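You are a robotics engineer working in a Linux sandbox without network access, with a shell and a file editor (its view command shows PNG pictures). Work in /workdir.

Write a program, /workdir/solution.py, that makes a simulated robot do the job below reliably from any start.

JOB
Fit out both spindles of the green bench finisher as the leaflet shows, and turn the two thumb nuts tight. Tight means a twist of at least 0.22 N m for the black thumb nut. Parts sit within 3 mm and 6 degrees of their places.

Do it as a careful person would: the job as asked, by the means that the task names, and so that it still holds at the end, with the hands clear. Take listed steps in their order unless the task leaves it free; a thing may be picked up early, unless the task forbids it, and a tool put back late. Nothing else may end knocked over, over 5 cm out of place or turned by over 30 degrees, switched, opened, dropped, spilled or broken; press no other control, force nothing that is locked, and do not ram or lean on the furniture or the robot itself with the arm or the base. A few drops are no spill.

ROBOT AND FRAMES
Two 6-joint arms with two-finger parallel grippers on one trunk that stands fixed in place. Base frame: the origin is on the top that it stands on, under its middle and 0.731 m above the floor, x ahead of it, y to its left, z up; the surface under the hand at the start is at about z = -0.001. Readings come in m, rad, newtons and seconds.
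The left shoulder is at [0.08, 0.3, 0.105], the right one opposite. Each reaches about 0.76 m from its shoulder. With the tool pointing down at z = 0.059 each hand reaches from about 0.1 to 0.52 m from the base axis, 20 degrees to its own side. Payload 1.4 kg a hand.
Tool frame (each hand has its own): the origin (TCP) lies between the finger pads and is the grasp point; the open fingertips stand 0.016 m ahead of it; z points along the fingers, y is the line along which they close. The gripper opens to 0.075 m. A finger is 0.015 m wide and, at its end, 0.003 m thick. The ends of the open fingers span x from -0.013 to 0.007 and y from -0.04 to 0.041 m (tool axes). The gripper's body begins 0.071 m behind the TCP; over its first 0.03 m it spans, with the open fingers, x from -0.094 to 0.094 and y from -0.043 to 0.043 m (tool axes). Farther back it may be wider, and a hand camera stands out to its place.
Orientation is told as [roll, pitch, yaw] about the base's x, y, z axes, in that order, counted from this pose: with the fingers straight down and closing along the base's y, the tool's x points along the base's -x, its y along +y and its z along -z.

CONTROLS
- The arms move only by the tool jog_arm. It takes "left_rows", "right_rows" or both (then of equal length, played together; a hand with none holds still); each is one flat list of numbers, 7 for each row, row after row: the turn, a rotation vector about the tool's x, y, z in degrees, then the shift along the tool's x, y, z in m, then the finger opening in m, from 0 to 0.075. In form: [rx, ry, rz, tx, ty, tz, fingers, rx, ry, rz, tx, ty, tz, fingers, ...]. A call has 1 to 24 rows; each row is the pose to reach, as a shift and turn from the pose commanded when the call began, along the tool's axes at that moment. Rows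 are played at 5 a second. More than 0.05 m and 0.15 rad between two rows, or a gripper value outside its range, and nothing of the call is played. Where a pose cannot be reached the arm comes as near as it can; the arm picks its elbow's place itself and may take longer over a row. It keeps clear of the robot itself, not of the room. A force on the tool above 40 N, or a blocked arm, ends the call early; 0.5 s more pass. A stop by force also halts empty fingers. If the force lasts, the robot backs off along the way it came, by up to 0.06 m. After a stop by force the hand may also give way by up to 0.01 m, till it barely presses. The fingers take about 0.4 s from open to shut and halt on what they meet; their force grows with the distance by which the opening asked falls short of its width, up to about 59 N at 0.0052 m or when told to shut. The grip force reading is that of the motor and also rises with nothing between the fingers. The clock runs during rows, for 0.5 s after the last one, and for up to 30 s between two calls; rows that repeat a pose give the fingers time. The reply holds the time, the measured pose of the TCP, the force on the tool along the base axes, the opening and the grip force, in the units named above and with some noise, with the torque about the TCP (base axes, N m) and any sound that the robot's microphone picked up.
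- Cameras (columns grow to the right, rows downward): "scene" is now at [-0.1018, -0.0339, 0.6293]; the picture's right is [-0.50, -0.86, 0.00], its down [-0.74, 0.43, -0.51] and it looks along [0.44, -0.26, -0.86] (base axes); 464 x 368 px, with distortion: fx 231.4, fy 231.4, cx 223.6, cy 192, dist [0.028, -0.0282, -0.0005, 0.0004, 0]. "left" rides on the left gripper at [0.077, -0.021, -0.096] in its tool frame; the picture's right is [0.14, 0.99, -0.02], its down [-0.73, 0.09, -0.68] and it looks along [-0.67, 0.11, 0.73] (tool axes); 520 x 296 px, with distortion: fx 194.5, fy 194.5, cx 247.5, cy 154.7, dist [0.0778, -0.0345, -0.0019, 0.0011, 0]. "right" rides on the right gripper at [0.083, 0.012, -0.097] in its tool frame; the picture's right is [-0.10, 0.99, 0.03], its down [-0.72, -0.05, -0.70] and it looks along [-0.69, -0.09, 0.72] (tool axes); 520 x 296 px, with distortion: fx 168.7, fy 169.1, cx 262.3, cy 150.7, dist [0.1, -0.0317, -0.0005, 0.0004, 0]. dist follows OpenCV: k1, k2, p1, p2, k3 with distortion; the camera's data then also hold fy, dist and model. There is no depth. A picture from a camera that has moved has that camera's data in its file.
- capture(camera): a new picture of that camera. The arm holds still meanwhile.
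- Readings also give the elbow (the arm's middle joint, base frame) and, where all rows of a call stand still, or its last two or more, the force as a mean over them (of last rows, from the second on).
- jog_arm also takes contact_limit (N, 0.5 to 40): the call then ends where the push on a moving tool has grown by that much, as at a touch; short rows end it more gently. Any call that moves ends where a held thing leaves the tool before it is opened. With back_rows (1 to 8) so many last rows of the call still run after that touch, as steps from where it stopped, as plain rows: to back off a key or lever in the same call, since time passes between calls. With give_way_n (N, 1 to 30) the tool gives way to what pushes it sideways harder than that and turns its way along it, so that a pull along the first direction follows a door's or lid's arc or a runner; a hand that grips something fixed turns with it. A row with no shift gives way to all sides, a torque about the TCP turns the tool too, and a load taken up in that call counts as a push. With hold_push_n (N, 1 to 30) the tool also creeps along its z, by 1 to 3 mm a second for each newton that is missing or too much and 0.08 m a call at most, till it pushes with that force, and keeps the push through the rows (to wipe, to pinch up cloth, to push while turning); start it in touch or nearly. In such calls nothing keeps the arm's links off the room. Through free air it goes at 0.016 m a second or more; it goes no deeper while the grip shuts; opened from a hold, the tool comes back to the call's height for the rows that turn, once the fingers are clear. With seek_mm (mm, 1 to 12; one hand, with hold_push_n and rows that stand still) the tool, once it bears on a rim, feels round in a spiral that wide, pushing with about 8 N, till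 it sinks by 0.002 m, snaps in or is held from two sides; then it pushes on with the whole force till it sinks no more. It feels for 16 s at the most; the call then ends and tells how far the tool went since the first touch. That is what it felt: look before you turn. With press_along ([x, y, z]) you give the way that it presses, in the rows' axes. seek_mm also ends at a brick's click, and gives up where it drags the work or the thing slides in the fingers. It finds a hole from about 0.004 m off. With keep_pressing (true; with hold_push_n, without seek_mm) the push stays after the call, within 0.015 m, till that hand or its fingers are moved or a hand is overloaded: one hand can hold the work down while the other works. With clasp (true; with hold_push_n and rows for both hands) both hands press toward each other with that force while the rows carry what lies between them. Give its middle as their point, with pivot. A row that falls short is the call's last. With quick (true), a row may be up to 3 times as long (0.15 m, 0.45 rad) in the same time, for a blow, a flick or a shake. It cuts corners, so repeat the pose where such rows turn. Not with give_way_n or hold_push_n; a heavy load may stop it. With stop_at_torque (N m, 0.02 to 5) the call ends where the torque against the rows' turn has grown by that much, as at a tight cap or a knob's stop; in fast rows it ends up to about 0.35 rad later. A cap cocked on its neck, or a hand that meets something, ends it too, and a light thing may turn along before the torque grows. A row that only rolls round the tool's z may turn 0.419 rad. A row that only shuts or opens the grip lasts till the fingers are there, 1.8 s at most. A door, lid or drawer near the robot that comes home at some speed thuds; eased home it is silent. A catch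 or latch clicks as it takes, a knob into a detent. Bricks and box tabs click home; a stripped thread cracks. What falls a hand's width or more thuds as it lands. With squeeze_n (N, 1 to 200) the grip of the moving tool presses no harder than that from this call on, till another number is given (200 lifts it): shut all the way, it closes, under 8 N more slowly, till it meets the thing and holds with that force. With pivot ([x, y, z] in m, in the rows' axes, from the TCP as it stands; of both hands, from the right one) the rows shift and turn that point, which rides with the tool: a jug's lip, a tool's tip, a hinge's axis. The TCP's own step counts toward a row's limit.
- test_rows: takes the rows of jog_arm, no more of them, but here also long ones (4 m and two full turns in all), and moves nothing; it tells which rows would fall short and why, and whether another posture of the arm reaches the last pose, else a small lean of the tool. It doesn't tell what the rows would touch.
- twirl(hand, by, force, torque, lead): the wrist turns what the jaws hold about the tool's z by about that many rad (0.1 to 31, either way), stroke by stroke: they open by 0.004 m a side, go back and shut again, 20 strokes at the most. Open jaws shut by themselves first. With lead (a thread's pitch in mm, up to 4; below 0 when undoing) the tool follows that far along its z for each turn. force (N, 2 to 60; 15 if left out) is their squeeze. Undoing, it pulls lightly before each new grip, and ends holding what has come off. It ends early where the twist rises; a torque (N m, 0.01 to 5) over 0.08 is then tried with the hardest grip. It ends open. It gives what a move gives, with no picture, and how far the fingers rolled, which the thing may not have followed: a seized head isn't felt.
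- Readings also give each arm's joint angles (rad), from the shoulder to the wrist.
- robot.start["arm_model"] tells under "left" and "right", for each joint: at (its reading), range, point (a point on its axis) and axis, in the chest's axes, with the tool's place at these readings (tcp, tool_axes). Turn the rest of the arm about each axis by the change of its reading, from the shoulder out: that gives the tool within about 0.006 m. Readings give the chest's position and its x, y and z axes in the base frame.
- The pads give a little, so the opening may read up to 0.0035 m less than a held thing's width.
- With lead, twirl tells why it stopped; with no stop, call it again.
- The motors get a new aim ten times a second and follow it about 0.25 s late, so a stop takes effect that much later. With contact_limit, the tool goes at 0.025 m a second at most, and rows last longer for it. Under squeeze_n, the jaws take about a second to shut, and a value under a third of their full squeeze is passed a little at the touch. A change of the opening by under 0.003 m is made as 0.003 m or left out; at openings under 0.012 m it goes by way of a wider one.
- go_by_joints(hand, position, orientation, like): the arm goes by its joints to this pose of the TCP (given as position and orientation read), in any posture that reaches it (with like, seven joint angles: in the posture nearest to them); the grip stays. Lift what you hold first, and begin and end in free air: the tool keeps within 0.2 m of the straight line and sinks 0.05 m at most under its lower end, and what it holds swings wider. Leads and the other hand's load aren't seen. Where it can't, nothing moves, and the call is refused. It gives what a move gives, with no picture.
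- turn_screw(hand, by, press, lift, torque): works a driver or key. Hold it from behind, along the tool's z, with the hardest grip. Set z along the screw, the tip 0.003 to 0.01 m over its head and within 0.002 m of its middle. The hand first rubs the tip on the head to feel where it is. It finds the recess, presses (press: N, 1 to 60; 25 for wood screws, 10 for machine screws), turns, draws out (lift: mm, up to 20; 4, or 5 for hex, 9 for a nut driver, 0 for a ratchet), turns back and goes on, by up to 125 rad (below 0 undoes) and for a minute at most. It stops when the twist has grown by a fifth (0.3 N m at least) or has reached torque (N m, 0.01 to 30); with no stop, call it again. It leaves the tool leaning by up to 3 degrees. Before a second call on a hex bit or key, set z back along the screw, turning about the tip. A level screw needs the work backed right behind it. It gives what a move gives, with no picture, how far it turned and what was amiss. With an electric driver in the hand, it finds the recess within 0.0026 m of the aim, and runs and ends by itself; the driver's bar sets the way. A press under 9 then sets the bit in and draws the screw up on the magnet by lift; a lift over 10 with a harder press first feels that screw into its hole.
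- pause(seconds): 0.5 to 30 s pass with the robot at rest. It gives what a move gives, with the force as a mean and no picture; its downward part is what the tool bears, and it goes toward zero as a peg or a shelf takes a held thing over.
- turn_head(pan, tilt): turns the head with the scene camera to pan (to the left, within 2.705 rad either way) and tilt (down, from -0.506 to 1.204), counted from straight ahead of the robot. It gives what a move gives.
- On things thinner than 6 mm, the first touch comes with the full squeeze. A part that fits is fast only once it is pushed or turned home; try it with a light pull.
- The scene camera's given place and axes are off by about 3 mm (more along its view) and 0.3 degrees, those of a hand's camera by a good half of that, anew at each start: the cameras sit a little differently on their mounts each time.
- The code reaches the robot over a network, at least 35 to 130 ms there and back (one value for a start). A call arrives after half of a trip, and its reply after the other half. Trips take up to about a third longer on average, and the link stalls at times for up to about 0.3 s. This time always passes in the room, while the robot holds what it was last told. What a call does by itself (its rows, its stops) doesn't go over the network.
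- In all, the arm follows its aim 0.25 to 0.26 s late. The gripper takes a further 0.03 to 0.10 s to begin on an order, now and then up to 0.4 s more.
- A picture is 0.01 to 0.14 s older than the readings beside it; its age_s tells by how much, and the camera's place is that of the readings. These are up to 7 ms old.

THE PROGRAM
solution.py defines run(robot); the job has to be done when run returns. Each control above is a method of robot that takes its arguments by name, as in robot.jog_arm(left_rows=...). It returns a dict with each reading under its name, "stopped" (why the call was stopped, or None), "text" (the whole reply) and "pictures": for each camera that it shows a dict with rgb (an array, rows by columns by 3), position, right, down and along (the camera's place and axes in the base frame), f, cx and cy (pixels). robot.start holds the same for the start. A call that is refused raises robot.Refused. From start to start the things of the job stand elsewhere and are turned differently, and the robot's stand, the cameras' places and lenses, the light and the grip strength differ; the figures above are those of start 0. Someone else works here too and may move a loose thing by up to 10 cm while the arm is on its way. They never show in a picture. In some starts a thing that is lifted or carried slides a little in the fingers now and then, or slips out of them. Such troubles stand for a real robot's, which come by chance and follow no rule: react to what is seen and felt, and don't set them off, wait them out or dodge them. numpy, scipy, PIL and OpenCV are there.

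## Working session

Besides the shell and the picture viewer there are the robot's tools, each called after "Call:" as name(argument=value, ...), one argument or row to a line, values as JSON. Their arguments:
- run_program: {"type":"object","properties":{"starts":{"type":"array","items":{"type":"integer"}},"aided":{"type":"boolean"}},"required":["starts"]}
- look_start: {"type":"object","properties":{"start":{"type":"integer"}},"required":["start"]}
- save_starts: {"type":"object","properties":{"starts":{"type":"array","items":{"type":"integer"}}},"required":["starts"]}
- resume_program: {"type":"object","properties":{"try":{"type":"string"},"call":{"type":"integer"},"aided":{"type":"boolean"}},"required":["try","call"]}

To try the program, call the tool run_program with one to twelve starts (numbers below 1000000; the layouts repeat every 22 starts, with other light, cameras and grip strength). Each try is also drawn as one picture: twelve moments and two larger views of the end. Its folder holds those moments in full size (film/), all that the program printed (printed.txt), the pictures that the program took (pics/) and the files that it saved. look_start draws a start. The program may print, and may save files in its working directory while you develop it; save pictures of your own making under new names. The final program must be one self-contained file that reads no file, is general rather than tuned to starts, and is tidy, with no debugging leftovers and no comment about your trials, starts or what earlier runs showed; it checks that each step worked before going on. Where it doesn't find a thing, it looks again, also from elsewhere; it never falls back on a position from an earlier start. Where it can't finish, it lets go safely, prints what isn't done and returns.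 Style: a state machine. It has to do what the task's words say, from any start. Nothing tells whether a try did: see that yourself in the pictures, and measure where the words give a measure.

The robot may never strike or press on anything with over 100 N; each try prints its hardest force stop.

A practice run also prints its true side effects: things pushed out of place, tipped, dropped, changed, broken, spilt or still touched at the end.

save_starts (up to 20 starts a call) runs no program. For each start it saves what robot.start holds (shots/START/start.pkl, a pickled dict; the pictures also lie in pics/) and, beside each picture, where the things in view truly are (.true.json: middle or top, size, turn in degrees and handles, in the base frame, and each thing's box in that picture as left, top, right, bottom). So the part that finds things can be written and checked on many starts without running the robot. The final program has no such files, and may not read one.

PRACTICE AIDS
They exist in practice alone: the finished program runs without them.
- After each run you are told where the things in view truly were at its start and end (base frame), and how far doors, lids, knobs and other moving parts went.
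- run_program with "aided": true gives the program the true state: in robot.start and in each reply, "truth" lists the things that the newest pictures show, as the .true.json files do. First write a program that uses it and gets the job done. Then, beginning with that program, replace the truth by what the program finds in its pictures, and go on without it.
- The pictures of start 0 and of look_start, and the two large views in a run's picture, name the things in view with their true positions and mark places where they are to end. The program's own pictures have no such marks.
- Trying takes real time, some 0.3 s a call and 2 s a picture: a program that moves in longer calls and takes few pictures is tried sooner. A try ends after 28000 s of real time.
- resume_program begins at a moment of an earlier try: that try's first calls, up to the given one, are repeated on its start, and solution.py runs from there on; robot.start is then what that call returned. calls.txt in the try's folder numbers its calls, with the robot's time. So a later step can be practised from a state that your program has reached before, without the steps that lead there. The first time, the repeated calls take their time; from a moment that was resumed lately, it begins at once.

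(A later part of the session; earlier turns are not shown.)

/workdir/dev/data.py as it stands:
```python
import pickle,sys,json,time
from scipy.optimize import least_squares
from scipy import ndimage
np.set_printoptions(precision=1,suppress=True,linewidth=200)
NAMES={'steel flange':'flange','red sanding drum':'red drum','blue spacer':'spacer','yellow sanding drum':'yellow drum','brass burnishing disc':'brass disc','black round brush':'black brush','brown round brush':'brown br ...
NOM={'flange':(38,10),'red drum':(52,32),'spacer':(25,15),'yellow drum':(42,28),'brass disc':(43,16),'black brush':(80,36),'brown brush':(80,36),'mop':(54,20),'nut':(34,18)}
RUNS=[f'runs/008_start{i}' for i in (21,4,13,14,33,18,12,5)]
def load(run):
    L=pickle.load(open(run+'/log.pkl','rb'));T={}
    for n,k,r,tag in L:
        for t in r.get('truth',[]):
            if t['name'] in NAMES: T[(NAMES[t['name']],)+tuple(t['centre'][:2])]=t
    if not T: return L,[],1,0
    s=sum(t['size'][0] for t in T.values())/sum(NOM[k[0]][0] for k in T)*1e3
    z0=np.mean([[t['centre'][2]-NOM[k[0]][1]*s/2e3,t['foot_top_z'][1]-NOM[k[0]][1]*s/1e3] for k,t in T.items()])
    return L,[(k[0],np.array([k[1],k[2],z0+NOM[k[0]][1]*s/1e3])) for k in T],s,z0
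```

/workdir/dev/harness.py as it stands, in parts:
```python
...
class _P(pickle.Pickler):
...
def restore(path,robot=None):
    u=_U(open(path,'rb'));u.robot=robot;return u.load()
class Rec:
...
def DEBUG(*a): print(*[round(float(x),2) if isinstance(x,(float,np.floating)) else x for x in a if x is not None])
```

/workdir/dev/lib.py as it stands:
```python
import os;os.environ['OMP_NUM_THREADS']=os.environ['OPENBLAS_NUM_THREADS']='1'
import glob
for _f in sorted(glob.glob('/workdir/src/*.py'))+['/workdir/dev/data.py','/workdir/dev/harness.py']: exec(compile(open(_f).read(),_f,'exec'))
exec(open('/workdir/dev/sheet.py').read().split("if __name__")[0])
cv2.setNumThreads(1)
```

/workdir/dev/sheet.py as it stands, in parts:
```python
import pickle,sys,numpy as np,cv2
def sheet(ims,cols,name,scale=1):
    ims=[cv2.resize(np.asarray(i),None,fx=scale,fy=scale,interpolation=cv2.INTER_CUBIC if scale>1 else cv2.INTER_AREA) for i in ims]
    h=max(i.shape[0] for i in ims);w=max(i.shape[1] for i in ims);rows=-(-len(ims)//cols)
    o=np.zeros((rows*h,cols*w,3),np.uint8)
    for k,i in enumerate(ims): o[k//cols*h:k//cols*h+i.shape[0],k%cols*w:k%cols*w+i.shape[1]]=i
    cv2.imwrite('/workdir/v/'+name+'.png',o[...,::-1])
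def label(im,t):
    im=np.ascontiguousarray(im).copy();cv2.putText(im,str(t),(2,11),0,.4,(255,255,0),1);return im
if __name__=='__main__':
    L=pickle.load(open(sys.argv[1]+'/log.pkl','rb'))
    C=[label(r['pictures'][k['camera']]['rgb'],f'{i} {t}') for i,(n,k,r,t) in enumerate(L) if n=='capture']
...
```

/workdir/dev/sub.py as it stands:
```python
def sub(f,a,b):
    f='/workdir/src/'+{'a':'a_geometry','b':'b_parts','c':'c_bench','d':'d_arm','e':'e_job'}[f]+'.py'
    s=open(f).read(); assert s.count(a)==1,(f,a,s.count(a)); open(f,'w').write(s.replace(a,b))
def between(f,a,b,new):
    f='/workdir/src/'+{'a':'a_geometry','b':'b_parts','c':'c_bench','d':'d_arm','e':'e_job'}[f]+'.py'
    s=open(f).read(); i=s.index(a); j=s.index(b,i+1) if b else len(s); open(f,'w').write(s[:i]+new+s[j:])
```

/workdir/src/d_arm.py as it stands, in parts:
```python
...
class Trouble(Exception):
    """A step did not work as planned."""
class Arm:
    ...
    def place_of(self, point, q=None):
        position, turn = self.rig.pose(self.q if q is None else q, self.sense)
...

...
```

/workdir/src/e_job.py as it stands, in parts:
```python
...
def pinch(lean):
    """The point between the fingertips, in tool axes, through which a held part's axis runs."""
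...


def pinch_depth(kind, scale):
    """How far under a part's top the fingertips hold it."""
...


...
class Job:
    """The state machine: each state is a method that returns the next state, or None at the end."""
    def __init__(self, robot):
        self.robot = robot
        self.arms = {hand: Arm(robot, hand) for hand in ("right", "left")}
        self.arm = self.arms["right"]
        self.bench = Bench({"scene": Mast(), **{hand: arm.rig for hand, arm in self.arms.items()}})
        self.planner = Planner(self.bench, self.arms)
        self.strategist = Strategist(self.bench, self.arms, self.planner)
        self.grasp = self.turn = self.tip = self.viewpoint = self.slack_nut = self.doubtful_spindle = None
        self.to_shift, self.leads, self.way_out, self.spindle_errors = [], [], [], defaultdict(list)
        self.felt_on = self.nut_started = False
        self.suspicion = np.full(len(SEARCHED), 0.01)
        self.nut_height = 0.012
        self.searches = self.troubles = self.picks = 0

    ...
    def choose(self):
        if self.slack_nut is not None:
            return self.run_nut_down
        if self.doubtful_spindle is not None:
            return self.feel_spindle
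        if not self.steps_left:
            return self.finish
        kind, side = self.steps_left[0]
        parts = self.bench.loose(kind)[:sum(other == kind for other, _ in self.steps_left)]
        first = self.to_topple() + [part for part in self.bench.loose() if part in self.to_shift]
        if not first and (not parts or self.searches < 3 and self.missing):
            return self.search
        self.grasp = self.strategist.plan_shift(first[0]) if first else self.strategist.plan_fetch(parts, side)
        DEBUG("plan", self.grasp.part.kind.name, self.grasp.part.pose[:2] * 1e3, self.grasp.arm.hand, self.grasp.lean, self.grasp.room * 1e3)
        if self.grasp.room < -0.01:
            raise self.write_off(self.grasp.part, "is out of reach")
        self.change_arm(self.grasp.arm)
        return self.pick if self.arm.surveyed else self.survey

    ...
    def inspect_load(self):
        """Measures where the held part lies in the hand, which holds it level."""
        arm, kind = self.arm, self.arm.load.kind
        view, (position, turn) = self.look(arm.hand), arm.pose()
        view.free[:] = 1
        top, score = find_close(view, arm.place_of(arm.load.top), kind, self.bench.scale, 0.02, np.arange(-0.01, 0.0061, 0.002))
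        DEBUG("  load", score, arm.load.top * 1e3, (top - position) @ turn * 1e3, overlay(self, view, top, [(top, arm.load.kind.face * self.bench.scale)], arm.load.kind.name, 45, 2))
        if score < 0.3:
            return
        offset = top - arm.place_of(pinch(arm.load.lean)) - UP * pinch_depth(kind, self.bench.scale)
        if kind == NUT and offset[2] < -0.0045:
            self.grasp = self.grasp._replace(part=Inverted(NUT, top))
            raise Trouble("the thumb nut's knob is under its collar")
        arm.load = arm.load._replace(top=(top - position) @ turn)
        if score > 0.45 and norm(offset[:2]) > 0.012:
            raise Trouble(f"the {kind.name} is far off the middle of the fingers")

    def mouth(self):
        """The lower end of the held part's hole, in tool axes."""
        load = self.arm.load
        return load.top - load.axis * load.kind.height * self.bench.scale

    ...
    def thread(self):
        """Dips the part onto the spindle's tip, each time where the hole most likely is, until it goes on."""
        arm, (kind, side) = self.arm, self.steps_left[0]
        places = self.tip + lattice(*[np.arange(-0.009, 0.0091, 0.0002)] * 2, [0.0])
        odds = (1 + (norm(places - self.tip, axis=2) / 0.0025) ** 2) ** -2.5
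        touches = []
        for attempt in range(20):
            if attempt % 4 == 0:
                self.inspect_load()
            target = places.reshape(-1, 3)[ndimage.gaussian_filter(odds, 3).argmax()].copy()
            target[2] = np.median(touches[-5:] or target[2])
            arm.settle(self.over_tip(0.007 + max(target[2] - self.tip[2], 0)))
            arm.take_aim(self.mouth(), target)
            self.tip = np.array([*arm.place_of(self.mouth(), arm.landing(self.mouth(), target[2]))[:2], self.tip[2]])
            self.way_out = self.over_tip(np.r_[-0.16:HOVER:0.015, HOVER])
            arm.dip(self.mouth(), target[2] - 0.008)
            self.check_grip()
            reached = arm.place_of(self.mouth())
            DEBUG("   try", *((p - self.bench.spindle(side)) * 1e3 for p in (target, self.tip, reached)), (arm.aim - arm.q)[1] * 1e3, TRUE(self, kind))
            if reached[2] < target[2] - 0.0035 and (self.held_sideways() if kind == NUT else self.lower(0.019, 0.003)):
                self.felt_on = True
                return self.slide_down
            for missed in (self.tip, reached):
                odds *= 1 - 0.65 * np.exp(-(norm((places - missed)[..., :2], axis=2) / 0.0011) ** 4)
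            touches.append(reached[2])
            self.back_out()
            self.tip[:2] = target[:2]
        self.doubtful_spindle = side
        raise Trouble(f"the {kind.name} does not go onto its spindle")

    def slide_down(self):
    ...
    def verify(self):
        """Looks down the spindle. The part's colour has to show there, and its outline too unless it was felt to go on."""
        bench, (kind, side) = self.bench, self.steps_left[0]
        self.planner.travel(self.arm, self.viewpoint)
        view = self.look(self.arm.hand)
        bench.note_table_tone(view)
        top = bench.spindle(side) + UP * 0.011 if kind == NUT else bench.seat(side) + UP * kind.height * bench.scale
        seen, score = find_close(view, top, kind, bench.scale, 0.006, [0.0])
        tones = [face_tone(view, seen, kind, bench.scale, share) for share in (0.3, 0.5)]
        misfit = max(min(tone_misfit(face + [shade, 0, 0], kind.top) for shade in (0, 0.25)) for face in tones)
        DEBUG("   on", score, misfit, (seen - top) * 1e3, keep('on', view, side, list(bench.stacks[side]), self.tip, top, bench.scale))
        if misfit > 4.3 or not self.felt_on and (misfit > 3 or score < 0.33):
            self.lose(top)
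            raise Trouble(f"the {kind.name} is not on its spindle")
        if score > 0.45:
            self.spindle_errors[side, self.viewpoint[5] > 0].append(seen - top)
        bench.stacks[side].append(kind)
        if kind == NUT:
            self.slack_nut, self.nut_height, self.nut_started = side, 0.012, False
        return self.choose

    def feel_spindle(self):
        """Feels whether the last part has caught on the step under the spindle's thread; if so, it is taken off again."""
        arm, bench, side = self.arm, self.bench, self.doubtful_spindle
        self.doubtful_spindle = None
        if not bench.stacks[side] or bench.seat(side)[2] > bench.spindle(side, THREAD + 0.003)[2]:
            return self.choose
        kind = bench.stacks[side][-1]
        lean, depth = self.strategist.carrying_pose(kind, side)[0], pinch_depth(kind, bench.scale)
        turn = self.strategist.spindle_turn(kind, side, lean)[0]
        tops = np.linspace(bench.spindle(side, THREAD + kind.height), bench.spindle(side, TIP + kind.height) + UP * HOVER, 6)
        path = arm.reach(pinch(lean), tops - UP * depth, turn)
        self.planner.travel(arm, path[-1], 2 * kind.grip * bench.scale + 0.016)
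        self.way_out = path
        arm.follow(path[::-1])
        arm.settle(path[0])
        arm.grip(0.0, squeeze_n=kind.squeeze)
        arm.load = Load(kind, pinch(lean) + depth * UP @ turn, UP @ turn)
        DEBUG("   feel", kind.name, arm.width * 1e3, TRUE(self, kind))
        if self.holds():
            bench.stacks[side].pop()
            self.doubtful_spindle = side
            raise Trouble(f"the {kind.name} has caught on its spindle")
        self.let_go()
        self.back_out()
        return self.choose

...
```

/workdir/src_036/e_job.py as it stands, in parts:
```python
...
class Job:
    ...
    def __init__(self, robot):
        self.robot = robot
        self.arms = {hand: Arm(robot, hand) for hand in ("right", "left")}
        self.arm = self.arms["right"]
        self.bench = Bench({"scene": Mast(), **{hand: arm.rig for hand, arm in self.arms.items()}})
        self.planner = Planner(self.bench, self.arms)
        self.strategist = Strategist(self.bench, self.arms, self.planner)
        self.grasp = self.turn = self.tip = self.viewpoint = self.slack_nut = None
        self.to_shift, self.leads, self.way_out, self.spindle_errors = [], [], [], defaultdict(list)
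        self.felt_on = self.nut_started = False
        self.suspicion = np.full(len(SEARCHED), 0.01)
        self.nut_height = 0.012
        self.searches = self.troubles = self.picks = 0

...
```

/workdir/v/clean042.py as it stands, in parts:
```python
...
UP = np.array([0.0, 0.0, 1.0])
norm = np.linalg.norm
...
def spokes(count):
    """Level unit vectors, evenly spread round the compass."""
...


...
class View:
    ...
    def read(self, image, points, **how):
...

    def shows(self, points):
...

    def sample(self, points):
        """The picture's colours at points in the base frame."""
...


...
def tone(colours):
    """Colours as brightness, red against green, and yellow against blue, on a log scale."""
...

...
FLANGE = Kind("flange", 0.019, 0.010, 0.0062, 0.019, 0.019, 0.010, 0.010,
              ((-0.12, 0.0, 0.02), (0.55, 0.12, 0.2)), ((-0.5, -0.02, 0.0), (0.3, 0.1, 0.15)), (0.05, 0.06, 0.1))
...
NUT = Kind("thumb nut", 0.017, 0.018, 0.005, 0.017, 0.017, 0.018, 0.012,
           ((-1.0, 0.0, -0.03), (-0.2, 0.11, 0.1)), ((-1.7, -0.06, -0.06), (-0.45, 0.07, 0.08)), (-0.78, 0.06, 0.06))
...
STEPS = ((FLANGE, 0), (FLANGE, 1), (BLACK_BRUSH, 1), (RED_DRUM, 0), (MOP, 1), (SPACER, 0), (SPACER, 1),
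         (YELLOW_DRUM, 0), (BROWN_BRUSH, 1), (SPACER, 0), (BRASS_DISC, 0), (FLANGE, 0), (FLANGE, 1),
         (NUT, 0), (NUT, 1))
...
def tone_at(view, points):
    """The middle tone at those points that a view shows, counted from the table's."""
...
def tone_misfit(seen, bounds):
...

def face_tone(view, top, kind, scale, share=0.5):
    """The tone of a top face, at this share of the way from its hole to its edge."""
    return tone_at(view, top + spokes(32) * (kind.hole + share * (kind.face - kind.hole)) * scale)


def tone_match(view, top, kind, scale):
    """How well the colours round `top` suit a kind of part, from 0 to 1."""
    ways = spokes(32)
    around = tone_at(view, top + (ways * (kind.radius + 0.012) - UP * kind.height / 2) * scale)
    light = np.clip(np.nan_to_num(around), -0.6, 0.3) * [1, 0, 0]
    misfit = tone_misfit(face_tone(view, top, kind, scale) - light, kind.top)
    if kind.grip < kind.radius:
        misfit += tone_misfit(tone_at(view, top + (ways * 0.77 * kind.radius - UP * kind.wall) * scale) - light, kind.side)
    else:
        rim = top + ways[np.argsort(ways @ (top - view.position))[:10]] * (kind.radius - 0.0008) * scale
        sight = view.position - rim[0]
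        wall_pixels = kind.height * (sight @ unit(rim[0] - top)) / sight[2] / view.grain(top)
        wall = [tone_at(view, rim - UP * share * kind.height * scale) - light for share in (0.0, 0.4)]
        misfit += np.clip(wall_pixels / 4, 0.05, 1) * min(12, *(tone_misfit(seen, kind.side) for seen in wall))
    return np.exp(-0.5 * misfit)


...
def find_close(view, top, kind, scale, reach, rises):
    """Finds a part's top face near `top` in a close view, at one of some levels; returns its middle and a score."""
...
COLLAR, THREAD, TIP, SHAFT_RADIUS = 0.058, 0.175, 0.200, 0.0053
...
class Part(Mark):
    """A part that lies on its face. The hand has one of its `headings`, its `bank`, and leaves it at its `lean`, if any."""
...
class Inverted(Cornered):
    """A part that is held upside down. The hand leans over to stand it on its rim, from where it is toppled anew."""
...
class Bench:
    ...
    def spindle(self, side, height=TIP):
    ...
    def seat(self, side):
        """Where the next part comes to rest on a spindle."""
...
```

```bash
cd /workdir; sed -n 1,204p src/c_bench.py; grep -h "feel " runs/03[6-9]_start*/out.txt runs/04*_start*/out.txt | sed 's/@ [0-9]* *//g' | sort | uniq -c | awk '{$1="";print}' | tr '\n' ';'
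```

```text
# ---------------------------------------------------------------- the bench

# The finisher in its own frame, before the common scale.
BODY = np.array([0.110, 0.256, 0.050])
SCREWS = lattice([-0.043, 0.043], [-0.1175, 0.1175], [0.051]).reshape(-1, 3)
SPINDLES = np.array([[0.0, 0.072, 0.0], [0.0, -0.072, 0.0]])
COLLAR, THREAD, TIP, SHAFT_RADIUS = 0.058, 0.175, 0.200, 0.0053
LEAFLET_LEAN, LEAFLET_LENGTH = 0.48, 0.30
CLUTTER_HEIGHT = 0.045
TOPPLING_BANK = 0.95

# A mark's point `local` lies in the plane through the camera that has this `normal`, in the camera's axes.
Sighting = namedtuple("Sighting", "view local normal spread")


class Mark:
    """Something on the table, or at the height `floor` over it, whose place is fitted to its sightings."""

    floor = 0.0

    def __init__(self, place, yaw=0.0):
        self.pose = np.array([place[0], place[1], yaw])
        self.sightings = []

    def sight(self, view, local, point, across=None, pixels=0.3):
        """Notes that the mark's point `local` shows at `point`; with `across`, in that direction only."""
        ray = unit((point - view.position) @ view.axes)
        first = unit(np.cross(ray, [0, 1, 0])) if across is None else across @ view.axes
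        spread = np.hypot(pixels / view.focal[0], 0.0004 / norm(point - view.position))
        for normal in [first, np.cross(ray, first)] if across is None else [first]:
            self.sightings.append(Sighting(view, local, normal, spread))


class Part(Mark):
    """A part that lies on its face. The hand has one of its `headings`, its `bank`, and leaves it at its `lean`, if any."""

    headings, bank, lean = np.arange(0, 2 * np.pi, 0.07), 0.0, None

    def __init__(self, place, kind=None, floor=0.0):
        super().__init__(place)
        self.ballots, self.votes = [], dict.fromkeys(KINDS, 0.0)
        self.floor, self.misses, self.present = floor, 0, True
        self.vote([(kind, place, 2.0)] if kind else [])

    def left_at(self, place):
        return Part(place, self.kind)

    def vote(self, ballots):
        """Counts ballots (kind, place, weight). Those from different sides agree only on a kind of the right height."""
        self.ballots += ballots
        for kind in KINDS:
            own = np.array([[*place[:2], weight] for voted, place, weight in self.ballots if voted == kind]).reshape(-1, 3)
            agreement = 1 / (1 + (norm(own[:, None, :2] - own[:, :2], axis=2) / 0.005) ** 2)
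            self.votes[kind] = np.max(agreement @ own[:, 2], initial=0.0)

    @property
    def kind(self):
        return max(KINDS, key=self.votes.get)

    @property
    def belief(self):
        return self.votes[self.kind] * 0.5 ** self.misses


class Fallen(Mark):
    """A part on its rim, with its axis toward its yaw, or tipped from there by `bank` on the open lower finger.

    Its `kind` has the sizes that it shows to fingers which take it by its faces; `flat` is its true kind.
    """

    lean = 0.0

    def __init__(self, flat, place, yaw=0.0, score=1.0, bank=0.0):
        super().__init__(place, yaw)
        self.flat, self.score, self.bank, self.present = flat, score, bank, True
        depth = flat.radius - flat.grip / 2
        height = depth + (2 * flat.radius - depth) * np.cos(bank) + (flat.height / 2 + 0.006) * np.sin(bank)
        self.kind = flat._replace(radius=np.hypot(flat.radius, flat.height / 2), height=height,
                                  grip=flat.height / 2, wall=2 * depth, give=flat.give + flat.height - flat.tread)

    @property
    def headings(self):
        return Part.headings if self.bank else self.pose[2] + np.array([-np.pi, np.pi]) / 2

    def left_at(self, place):
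        return Fallen(self.flat, place, bank=TOPPLING_BANK)


class Cornered(Fallen):
    """A part on its rim whose faces the fingers cannot get at. They take it anyhow, and leave it on its rim."""

    headings, lean = Part.headings, None

    def __init__(self, flat, place, score=1.0):
        super().__init__(flat, place, score=score)
        self.kind = self.kind._replace(grip=self.kind.radius, wall=2 * flat.radius,
                                       give=flat.give + 2.1 * self.kind.radius - flat.tread)

    def left_at(self, place):
        return type(self)(self.flat, place)


class Inverted(Cornered):
    """A part that is held upside down. The hand leans over to stand it on its rim, from where it is toppled anew."""

    lean = 0.8


class Bench:
    """All that is known of the table and the things on it, and of the errors of the arms and cameras."""

    def __init__(self, rigs):
        self.rigs = rigs
        self.table, self.scale = -0.005, 1.0
        self.views, self.parts, self.fallen = [], [], []
        self.finisher = self.leaflet = self.rack = self.clutter = None
        self.stacks = ([], [])

    # -------- where things are

    def locate(self, mark, local):
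        return np.array([*mark.pose[:2], self.table]) + self.scale * (local + UP * mark.floor) @ rot(2, mark.pose[2]).T

    def top(self, part):
        return self.locate(part, UP * part.kind.height)

    def spindle(self, side, height=TIP):
        return self.locate(self.finisher, SPINDLES[side] + UP * height)

    def seat(self, side):
        """Where the next part comes to rest on a spindle."""
        return self.spindle(side, COLLAR + sum(kind.height for kind in self.stacks[side]))

    def loose(self, kind=None, belief=0.6):
        """The parts that lie on the table, the surest first."""
        found = [p for p in self.parts if p.present and p.belief >= belief and kind in (None, p.kind)]
        return sorted(found, key=lambda part: -part.belief)

    def body(self):
        return Box(self.locate(self.finisher, UP * BODY / 2), rot(2, self.finisher.pose[2]), BODY * self.scale / 2)

    def shape(self, kind, top):
        return [Post(top, kind.grip * self.scale)] + (
            [Post(top - UP * kind.wall * self.scale, kind.radius * self.scale)] if kind.grip < kind.radius else [])

    def stack(self, side, kinds=None):
        """The parts on a spindle, as obstacles."""
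        kinds = kinds or self.stacks[side]
        tops = COLLAR + np.cumsum([kind.height for kind in kinds])
        return [post for kind, top in zip(kinds, tops) for post in self.shape(kind, self.spindle(side, top))]

    def bounds(self):
        """The wall behind the leaflet, and the back of the next work place on the left."""
        axes = rot(2, self.finisher.pose[2])
        return [Box(self.leaflet.middle + axes @ middle, axes, np.ones(3)) for middle in ([1.12, 0, 0], [0.88, 1.48, 0])]

    # -------- fitting

    def adjust(self, rounds=4):
        """Fits the errors of the rigs, the table's height, the scale and all places to the sightings."""
        marks = [mark for mark in [self.finisher] + self.parts if mark.sightings]
        sightings = [sighting for mark in marks for sighting in mark.sightings]
        if not sightings:
            return
        names = list(self.rigs)
        views = sorted(dict.fromkeys(s.view for s in sightings), key=lambda view: names.index(view.camera))
        states = {name: np.array([view.state for view in views if view.camera == name]) for name in names}
        rigs = {name: rig for name, rig in self.rigs.items() if len(states[name])}
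        of_view = np.array([views.index(s.view) for s in sightings])
        of_mark = np.repeat(np.arange(len(marks)), [len(mark.sightings) for mark in marks])
        local = np.array([UP * marks[m].kind.height if s.local is None else s.local for m, s in zip(of_mark, sightings)])
        normal = np.array([s.normal / s.spread for s in sightings])
        spread = np.concatenate([[0.004, 0.04]] + [rig.SPREAD.ravel() for rig in rigs.values()])
        ends = np.cumsum([2] + [rig.SPREAD.size for rig in rigs.values()])

        def misfit(values, poses):
            cameras = [rig.camera(states[name], values[:, a:b].reshape((-1, 1) + rig.SPREAD.shape))
                       for (name, rig), a, b in zip(rigs.items(), ends, ends[1:])]
            position, axes = (np.concatenate(column, axis=1)[:, of_view] for column in zip(*cameras))
            points = poses[..., of_mark, :] * [1, 1, 0] + UP * (values[:, None, :1] - 0.005)
            points = points + (1 + values[:, None, 1:2]) * apply(rot(2, poses[..., of_mark, 2]), local)
            return np.sum(unit(points - position) * apply(axes, normal), axis=-1)

        values = np.concatenate([[self.table + 0.005, self.scale - 1]] + [rig.errors.ravel() for rig in rigs.values()])
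        poses, count = np.array([mark.pose for mark in marks]), len(values)
        for tolerance in np.geomspace(rounds ** 2 / 3, 2.0, rounds):
            tried = misfit(values + 1e-6 * np.eye(count + 1, count, -1), poses)
            slopes = np.zeros((len(sightings), count + poses.size))
            slopes[:, :count] = (tried[1:] - tried[0]).T / 1e-6
            for k, moved in enumerate(misfit(values[None], poses + 1e-6 * np.eye(3)[:, None])):
                slopes[np.arange(len(sightings)), count + 3 * of_mark + k] = (moved - tried[0]) / 1e-6
            weighted = slopes.T / (1 + (tried[0] / tolerance) ** 2)
            stiffness = np.concatenate([spread ** -2, np.full(poses.size, 0.05 ** -2)])
            pull = stiffness * np.concatenate([values, np.zeros(poses.size)])
            step = np.linalg.solve(weighted @ slopes + np.diag(stiffness), weighted @ tried[0] + pull)
            values, poses = values - step[:count], poses - step[count:].reshape(-1, 3)
        self.table, self.scale = values[0] - 0.005, values[1] + 1
        for rig, a, b in zip(rigs.values(), ends, ends[1:]):
            rig.errors = values[a:b].reshape(rig.SPREAD.shape)
        for mark, pose in zip(marks, poses):
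            mark.pose = pose
        for view in self.views:
            self.place(view)

 feel flange 11.4; feel mop 10.1; feel mop 10.8; feel mop 10.9; feel mop 11.0; feel mop 11.2; feel mop 11.3; feel mop 11.7; feel mop 12.0; feel mop 12.2; feel mop 12.4; feel mop 9.0; feel red drum 9.4; feel red drum 9.9; feel spacer 10.9; feel spacer 30.4 ([390, -318, 187], 29, -129.0);
```

```bash
cd /workdir; diff -rq src src_041; cp -r src src_044; cat > dev/e1.py <<'EOF'
exec(open('/workdir/dev/sub.py').read())
between('e','        top, score = find_close(view, arm.place_of(arm.load.top)','        DEBUG("  load"','''        expected = arm.place_of(arm.load.top)
        top, score = find_close(view, expected, kind, self.bench.scale, 0.02, np.arange(-0.01, 0.0061, 0.002))
''')
between('e','''        if score < 0.3:
            return
        offset''','    def mouth(self)','''        distinct = score > 0.32 + 10 * norm(top - expected)
        offset = top - arm.place_of(pinch(arm.load.lean)) - UP * pinch_depth(kind, self.bench.scale)
        if distinct and kind == NUT and offset[2] < -0.0045:
            self.grasp = self.grasp._replace(part=Inverted(NUT, top))
            raise Trouble("the thumb nut's knob is under its collar")
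        if score > 0.3:
            arm.load = arm.load._replace(top=(top - position) @ turn)
        if self.retakes < 3 and (not distinct or norm(offset[:2]) > 0.012):
            self.retakes += 1
            raise Trouble(f"the {kind.name} does not lie level between the fingertips")

''')
sub('e','''"""Measures where the held part lies in the hand, which holds it level."""''','''"""Measures where the held part lies in the level hand; one that has slid far, or tilted, has to be taken anew."""''')
sub('e','self.viewpoint = self.slack_nut = self.doubtful_spindle = None','self.viewpoint = self.slack_nut = None')
sub('e','self.to_shift, self.leads, self.way_out, self.spindle_errors = [], [], [], defaultdict(list)','self.to_shift, self.to_feel, self.leads, self.way_out, self.spindle_errors = [], [], [], [], defaultdict(list)')
sub('e','self.searches = self.troubles = self.picks = 0','self.searches = self.troubles = self.picks = self.retakes = 0')
sub('e','''        if self.doubtful_spindle is not None:
''','''        if self.to_feel:
''')
sub('e','''        self.doubtful_spindle = side
        raise Trouble(f"the {kind.name} does not go''','''        self.to_feel = [(last, side) for last in self.bench.stacks[side][-1:]]
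        raise Trouble(f"the {kind.name} does not go''')
sub('e','''        else:
            self.doubtful_spindle = side
''','''        else:
            self.to_feel = [(kind, side)]
''')
sub('e','''        if misfit > 4.3 or not self.felt_on and (misfit > 3 or score < 0.33):''','''        if misfit > 4.3 or shows_green(view, seen, kind, bench.scale) or not self.felt_on and (misfit > 3 or score < 0.33):''')
sub('e','''        bench.stacks[side].append(kind)
''','''        bench.stacks[side].append(kind)
        self.retakes = 0
''')
between('e','        """Feels whether the last part has caught','        lean, depth = self.strategist.carrying_pose','''        """Feels whether a part has caught on the step under its spindle's thread; if so, it is taken off again."""
        arm, bench, (kind, side) = self.arm, self.bench, self.to_feel.pop()
        if bench.seat(side)[2] > bench.spindle(side, THREAD + 0.003)[2]:
            return self.choose
''')
sub('e','''            bench.stacks[side].pop()
            self.doubtful_spindle = side
''','''            if bench.stacks[side][-1:] == [kind]:
                bench.stacks[side].pop()
            self.to_feel = [(last, side) for last in bench.stacks[side][-1:]]
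            self.grasp = self.grasp._replace(part=Part(tops[0], kind))
''')
sub('b','''def face_tone(view, top, kind, scale, share=0.5):
    """The tone of a top face, at this share of the way from its hole to its edge."""
    return tone_at(view, top + spokes(32) * (kind.hole + share * (kind.face - kind.hole)) * scale)
''','''def face_ring(top, kind, scale, share=0.5):
    """Points on a top face, at this share of the way from its hole to its edge."""
    return top + spokes(32) * (kind.hole + share * (kind.face - kind.hole)) * scale


def shows_green(view, top, kind, scale):
    """Tells whether the finisher's green shows where a part's top face would hide it."""
    points = face_ring(top, kind, scale, 0.8)
    redness = (tone(view.sample(points)) - view.table_tone - kind.top[0])[:, 1]
    return np.mean(view.shows(points) & (redness < -0.085)) > 0.25
''')
sub('b','face_tone(view, top, kind, scale) - light','tone_at(view, face_ring(top, kind, scale)) - light')
sub('e','face_tone(view, seen, kind, bench.scale, share)','tone_at(view, face_ring(seen, kind, bench.scale, share))')
EOF
python3 dev/e1.py; grep -n "doubtful\|face_tone" src/*.py dev/x_*.py dev/harness.py
cat > dev/t84.py <<'EOF'
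exec(open('dev/lib.py').read())
import re
P=defaultdict(list);N=defaultdict(list)
def meas(v,top,kind,scale):
    seen,score=find_close(v,top,kind,scale,.006,[0.])
    pts=face_ring(seen,kind,scale,.8)
    g=np.mean(v.shows(pts)&((tone(v.sample(pts))-v.table_tone-kind.top[0])[:,1]<-.085))
    m=max(min(tone_misfit(tone_at(v,face_ring(seen,kind,scale,sh))+[s,0,0],kind.top) for s in (0,.25)) for sh in (.3,.5))
    return [float(g),float(m),float(m>4.3 or shows_green(v,seen,kind,scale))]
for d in sorted(glob.glob('runs/02[3-8]_start*')+glob.glob('runs/03[6-9]_start*')+glob.glob('runs/04*_start*')):
    try: K=restore(d+'/kept.pkl')
    except Exception as e: continue
    K=[k for k in K if k[0]=='on' and len(k)==7]
    if len(K)>1 and K[0][2]==0 and K[1][2]==1 and not K[1][3]: N[1,0,'flange'].append(meas(K[0][1],K[1][5],FLANGE,K[1][6]))
    for _,v,side,stack,tip,top,scale in K:
            if '041_start4008' in d and side==0 and len(stack)>=4: continue
            ks=[a for a,s in STEPS if s==side]
            kind=ks[len(stack)]
            if '5013' in d and side==0 and len(stack)>=1:
                if len(stack)==1: print('5013',np.round(meas(v,top,kind,scale),2).tolist())
                continue
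            P[side,len(stack),kind.name].append(meas(v,top,kind,scale))
            if len(stack)+1<len(ks):
                nx=ks[len(stack)+1]
                t2=top+UP*nx.height*scale if nx!=NUT else top+UP*(TIP*scale+.011-(COLLAR+sum(a.height for a in ks[:-1]))*scale)
                N[side,len(stack)+1,nx.name].append(meas(v,t2,nx,scale))
for k in sorted(P):
    p=np.array(P[k]);n=np.array(N.get(k,[[0.]*3]))
    print(k,len(p),'pos max',p.max(0).round(2).tolist(),'| neg min',n.min(0).round(2).tolist(),'rejected',n[:,2].mean().round(2))
EOF
python3 dev/t84.py
```

```text
Files src/b_parts.py and src_041/b_parts.py differ
Files src/d_arm.py and src_041/d_arm.py differ
Files src/e_job.py and src_041/e_job.py differ
src/e_job.py:356:        """The missing parts that stand on their rims; a doubtful one counts only after a longer search."""
5013 [0.69, 1.53, 1.0]
(0, 0, 'flange') 90 pos max [0.06, 0.0, 0.0] | neg min [0.0, 0.0, 0.0] rejected 0.0
(0, 1, 'red drum') 89 pos max [0.0, 0.12, 0.0] | neg min [0.47, 0.0, 1.0] rejected 1.0
(0, 2, 'spacer') 88 pos max [0.0, 2.2, 0.0] | neg min [0.0, 6.24, 1.0] rejected 1.0
(0, 3, 'yellow drum') 88 pos max [0.0, 1.7, 0.0] | neg min [0.0, 0.02, 1.0] rejected 1.0
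(0, 4, 'spacer') 87 pos max [0.03, 2.06, 0.0] | neg min [0.0, 5.45, 1.0] rejected 1.0
(0, 5, 'brass disc') 84 pos max [0.0, 2.19, 0.0] | neg min [0.06, 11.37, 1.0] rejected 1.0
(0, 6, 'flange') 84 pos max [0.0, 1.47, 0.0] | neg min [0.0, 20.31, 1.0] rejected 1.0
(0, 7, 'thumb nut') 84 pos max [0.09, 1.01, 0.0] | neg min [0.0, 0.0, 0.0] rejected 0.01
(1, 0, 'flange') 90 pos max [0.06, 0.06, 0.0] | neg min [0.0, 0.0, 0.0] rejected 0.82
(1, 1, 'black brush') 90 pos max [0.16, 0.56, 0.0] | neg min [0.91, 4.83, 1.0] rejected 1.0
(1, 2, 'mop') 89 pos max [0.0, 0.2, 0.0] | neg min [0.0, 6.34, 1.0] rejected 1.0
(1, 3, 'spacer') 89 pos max [0.0, 0.41, 0.0] | neg min [0.0, 5.67, 1.0] rejected 1.0
(1, 4, 'brown brush') 90 pos max [0.0, 1.05, 0.0] | neg min [0.81, 5.17, 1.0] rejected 1.0
(1, 5, 'flange') 85 pos max [0.0, 1.39, 0.0] | neg min [0.0, 2.18, 0.0] rejected 0.92
(1, 6, 'thumb nut') 85 pos max [0.09, 1.45, 0.0] | neg min [0.0, 0.0, 0.0] rejected 0.0
```

```bash
cd /workdir; sed -i 's/(redness < -0.085)) > 0.25/(redness < -0.085)) > 0.33/' src/b_parts.py; python3 dev/t84.py | cut -c1-120; cat mk.sh; cat dev/x_res.py; cat dev/full.py; ls dev | grep -v '^t[0-9]' | tr '\n' ' '
```

```text
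5013 [0.69, 1.53, 1.0]
(0, 0, 'flange') 90 pos max [0.06, 0.0, 0.0] | neg min [0.0, 0.0, 0.0] rejected 0.0
(0, 1, 'red drum') 89 pos max [0.0, 0.12, 0.0] | neg min [0.47, 0.0, 1.0] rejected 1.0
(0, 2, 'spacer') 88 pos max [0.0, 2.2, 0.0] | neg min [0.0, 6.24, 1.0] rejected 1.0
(0, 3, 'yellow drum') 88 pos max [0.0, 1.7, 0.0] | neg min [0.0, 0.02, 1.0] rejected 1.0
(0, 4, 'spacer') 87 pos max [0.03, 2.06, 0.0] | neg min [0.0, 5.45, 1.0] rejected 1.0
(0, 5, 'brass disc') 84 pos max [0.0, 2.19, 0.0] | neg min [0.06, 11.37, 1.0] rejected 1.0
(0, 6, 'flange') 84 pos max [0.0, 1.47, 0.0] | neg min [0.0, 20.31, 1.0] rejected 1.0
(0, 7, 'thumb nut') 84 pos max [0.09, 1.01, 0.0] | neg min [0.0, 0.0, 0.0] rejected 0.0
(1, 0, 'flange') 90 pos max [0.06, 0.06, 0.0] | neg min [0.0, 0.0, 0.0] rejected 0.79
(1, 1, 'black brush') 90 pos max [0.16, 0.56, 0.0] | neg min [0.91, 4.83, 1.0] rejected 1.0
(1, 2, 'mop') 89 pos max [0.0, 0.2, 0.0] | neg min [0.0, 6.34, 1.0] rejected 1.0
(1, 3, 'spacer') 89 pos max [0.0, 0.41, 0.0] | neg min [0.0, 5.67, 1.0] rejected 1.0
(1, 4, 'brown brush') 90 pos max [0.0, 1.05, 0.0] | neg min [0.81, 5.17, 1.0] rejected 1.0
(1, 5, 'flange') 85 pos max [0.0, 1.39, 0.0] | neg min [0.0, 2.18, 0.0] rejected 0.92
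(1, 6, 'thumb nut') 85 pos max [0.09, 1.45, 0.0] | neg min [0.0, 0.0, 0.0] rejected 0.0
#!/bin/sh
cd /workdir; if [ -n "$1" ]; then cat src/*.py dev/harness.py dev/$1.py > solution.py; else cat src/*.py | grep -v '^ *DEBUG(' > solution.py; fi; python -m py_compile solution.py
def run(robot): drive(robot,path=('036_start3011',672),first='choose')
def run(robot): drive(robot)
a.py b.py bench12.pkl bench13.pkl bench14.pkl bench18.pkl bench21.pkl bench33.pkl bencht4.pkl bencht5.pkl c.py cal.py cam.py data.py e1.py e2.py e3.py fin.pkl fit.py fit2.py full.py harness.py kin.py lay.py lib.py obs.pkl pnp.py rec.py ring0.py rs.sh self0.npy self1.npy sheet.py simple.py st.py sub.py t.py tr.py x1.py x2.py x3.py x4.py x5.py x_chatter.py x_drop.py x_flip.py x_lay.py x_res.py x_rim.py x_top.py 
```

```bash
cd /workdir; cat > dev/replay.py <<'EOF'
exec(open('dev/lib.py').read())
d,start,upto=sys.argv[1],int(sys.argv[2]),int(sys.argv[3])
L=pickle.load(open(f'runs/{d}/log.pkl','rb'))
class Fake:
    class Refused(Exception): pass
    start=L[0][2];i=start
    def __getattr__(s,n):
        def f(**k):
            if L[s.i+1][0]!=n: 
                assert n=='go_by_joints',(s.i,n,L[s.i+1][0]);raise s.Refused()
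            s.i+=1
            return L[s.i][2]
        return f
f=Fake();f.i=start;robot=Rec(f);robot.n=start
job=restore(f'runs/{d}/job{start}.pkl',robot)
for k,v in vars(Job(robot)).items(): vars(job).setdefault(k,v)
state=job.choose
while f.i<upto: state=state()
print(f.i,state.__name__);_P(open(f'runs/{d}/job{f.i}.pkl','wb')).dump(job)
EOF
python3 dev/replay.py 044_start5013 38 199 | tail -5; sed -n 196,203p runs/044_start5013/calls.txt | cut -c1-120
echo "def run(robot): drive(robot,path=('044_start5013',199),first='thread',stop=lambda j: len(j.steps_left)<12)" > dev/x_res.py; ./mk.sh x_res
```

```text
   on 0.73 0.0 [-1.   0.8  0. ]
plan red drum [ 295.4 -219.3] right -0.56 9.76
  spot 0.86 [-0.2 -0.8  0. ]
  grip 51.7 54.95 [-0.3  0.7 -0.7]
199 thread
196 348.6 s test_rows
197 351.2 s jog_arm
198 354.1 s test_rows
199 359.1 s jog_arm
200 359.2 s capture
201 360.3 s jog_arm
202 361.3 s jog_arm
203 362.4 s jog_arm
```

Call:
resume_program(
  try="044_start5013",
  call=199,
)

```text
start 5013: the program ran to its end; ended at 421 s after 43 calls; force stops 0; side effects: none; picture: runs/045_start5013/film.png
truly, at the start (base frame, m): steel flange middle [0.261, -0.125, -0.002], turned 119.0 degrees; red sanding drum middle [0.295, -0.218, 0.01], turned 117.0 degrees; blue spacer middle [0.525, 0.045, 0.001], turned -128.0 degrees; yellow sanding drum middle [0.252, -0.413, 0.007], turned 170.0 degrees; blue spacer middle [0.38, -0.005, 0.001], turned 13.0 degrees; brass burnishing disc middle [0.342, -0.532, 0.001], turned 22.0 degrees; steel flange middle [0.606, 0.01, -0.002], turned 94.0 degrees; steel flange middle [0.568, -0.487, -0.002], turned 63.0 degrees; black round brush middle [0.363, -0.432, 0.012], turned -18.0 degrees; white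 felt mop middle [0.182, -0.102, 0.003], turned -71.0 degrees; blue spacer middle [0.143, -0.016, 0.001], turned 1.0 degrees; brown round brush middle [0.275, -0.326, 0.012], turned -74.0 degrees; black thumb nut middle [0.182, -0.297, 0.002], turned -160.0 degrees; black thumb nut middle [0.18, -0.499, 0.002], turned -67.0 degrees; pink buckle strap middle [0.463, 0.267, 0.023], turned 1.0 degrees; pink heel cup middle [0.456, 0.347, 0.018], turned 1.0 degrees
truly, at the end (base frame, m): red sanding drum middle [0.389, -0.169, 0.081], turned 94.0 degrees; blue spacer middle [0.525, 0.045, 0.001], turned -128.0 degrees; yellow sanding drum middle [0.252, -0.413, 0.007], turned 170.0 degrees; blue spacer middle [0.38, -0.005, 0.001], turned 13.0 degrees; brass burnishing disc middle [0.342, -0.532, 0.001], turned 22.0 degrees; steel flange middle [0.606, 0.01, -0.002], turned 94.0 degrees; steel flange middle [0.568, -0.487, -0.002], turned 63.0 degrees; black round brush middle [0.392, -0.32, 0.083], turned -7.0 degrees; white felt mop middle [0.182, -0.102, 0.003], turned -71.0 degrees; blue spacer middle [0.143, -0.016, 0.001], turned 1.0 degrees; brown round brush middle [0.275, -0.326, 0.012], turned -74.0 degrees; black thumb nut middle [0.182, -0.297, 0.002], turned -160.0 degrees; black thumb nut middle [0.18, -0.499, 0.002], turned -67.0 degrees; right black outsole middle [0.287, 0.383, 0.011], turned -1.0 degrees; right cork midsole middle [0.319, 0.278, 0.0], turned 9.0 degrees; finisher leaflet middle [0.62, -0.241, 0.117], turned -89.0 degrees
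left; 11; None; !200 thread: red drum does not lie level between the fingertips; !209 pick: red drum does not lie where it seemed to
```

```bash
cd /workdir; ./mk.sh; cp solution.py v/clean046.py; awk 'length>130' solution.py | wc -l; ./mk.sh full; df -h /workdir | tail -1
```

```text
0
/dev/vda        252G   13G   69G  16% /
```

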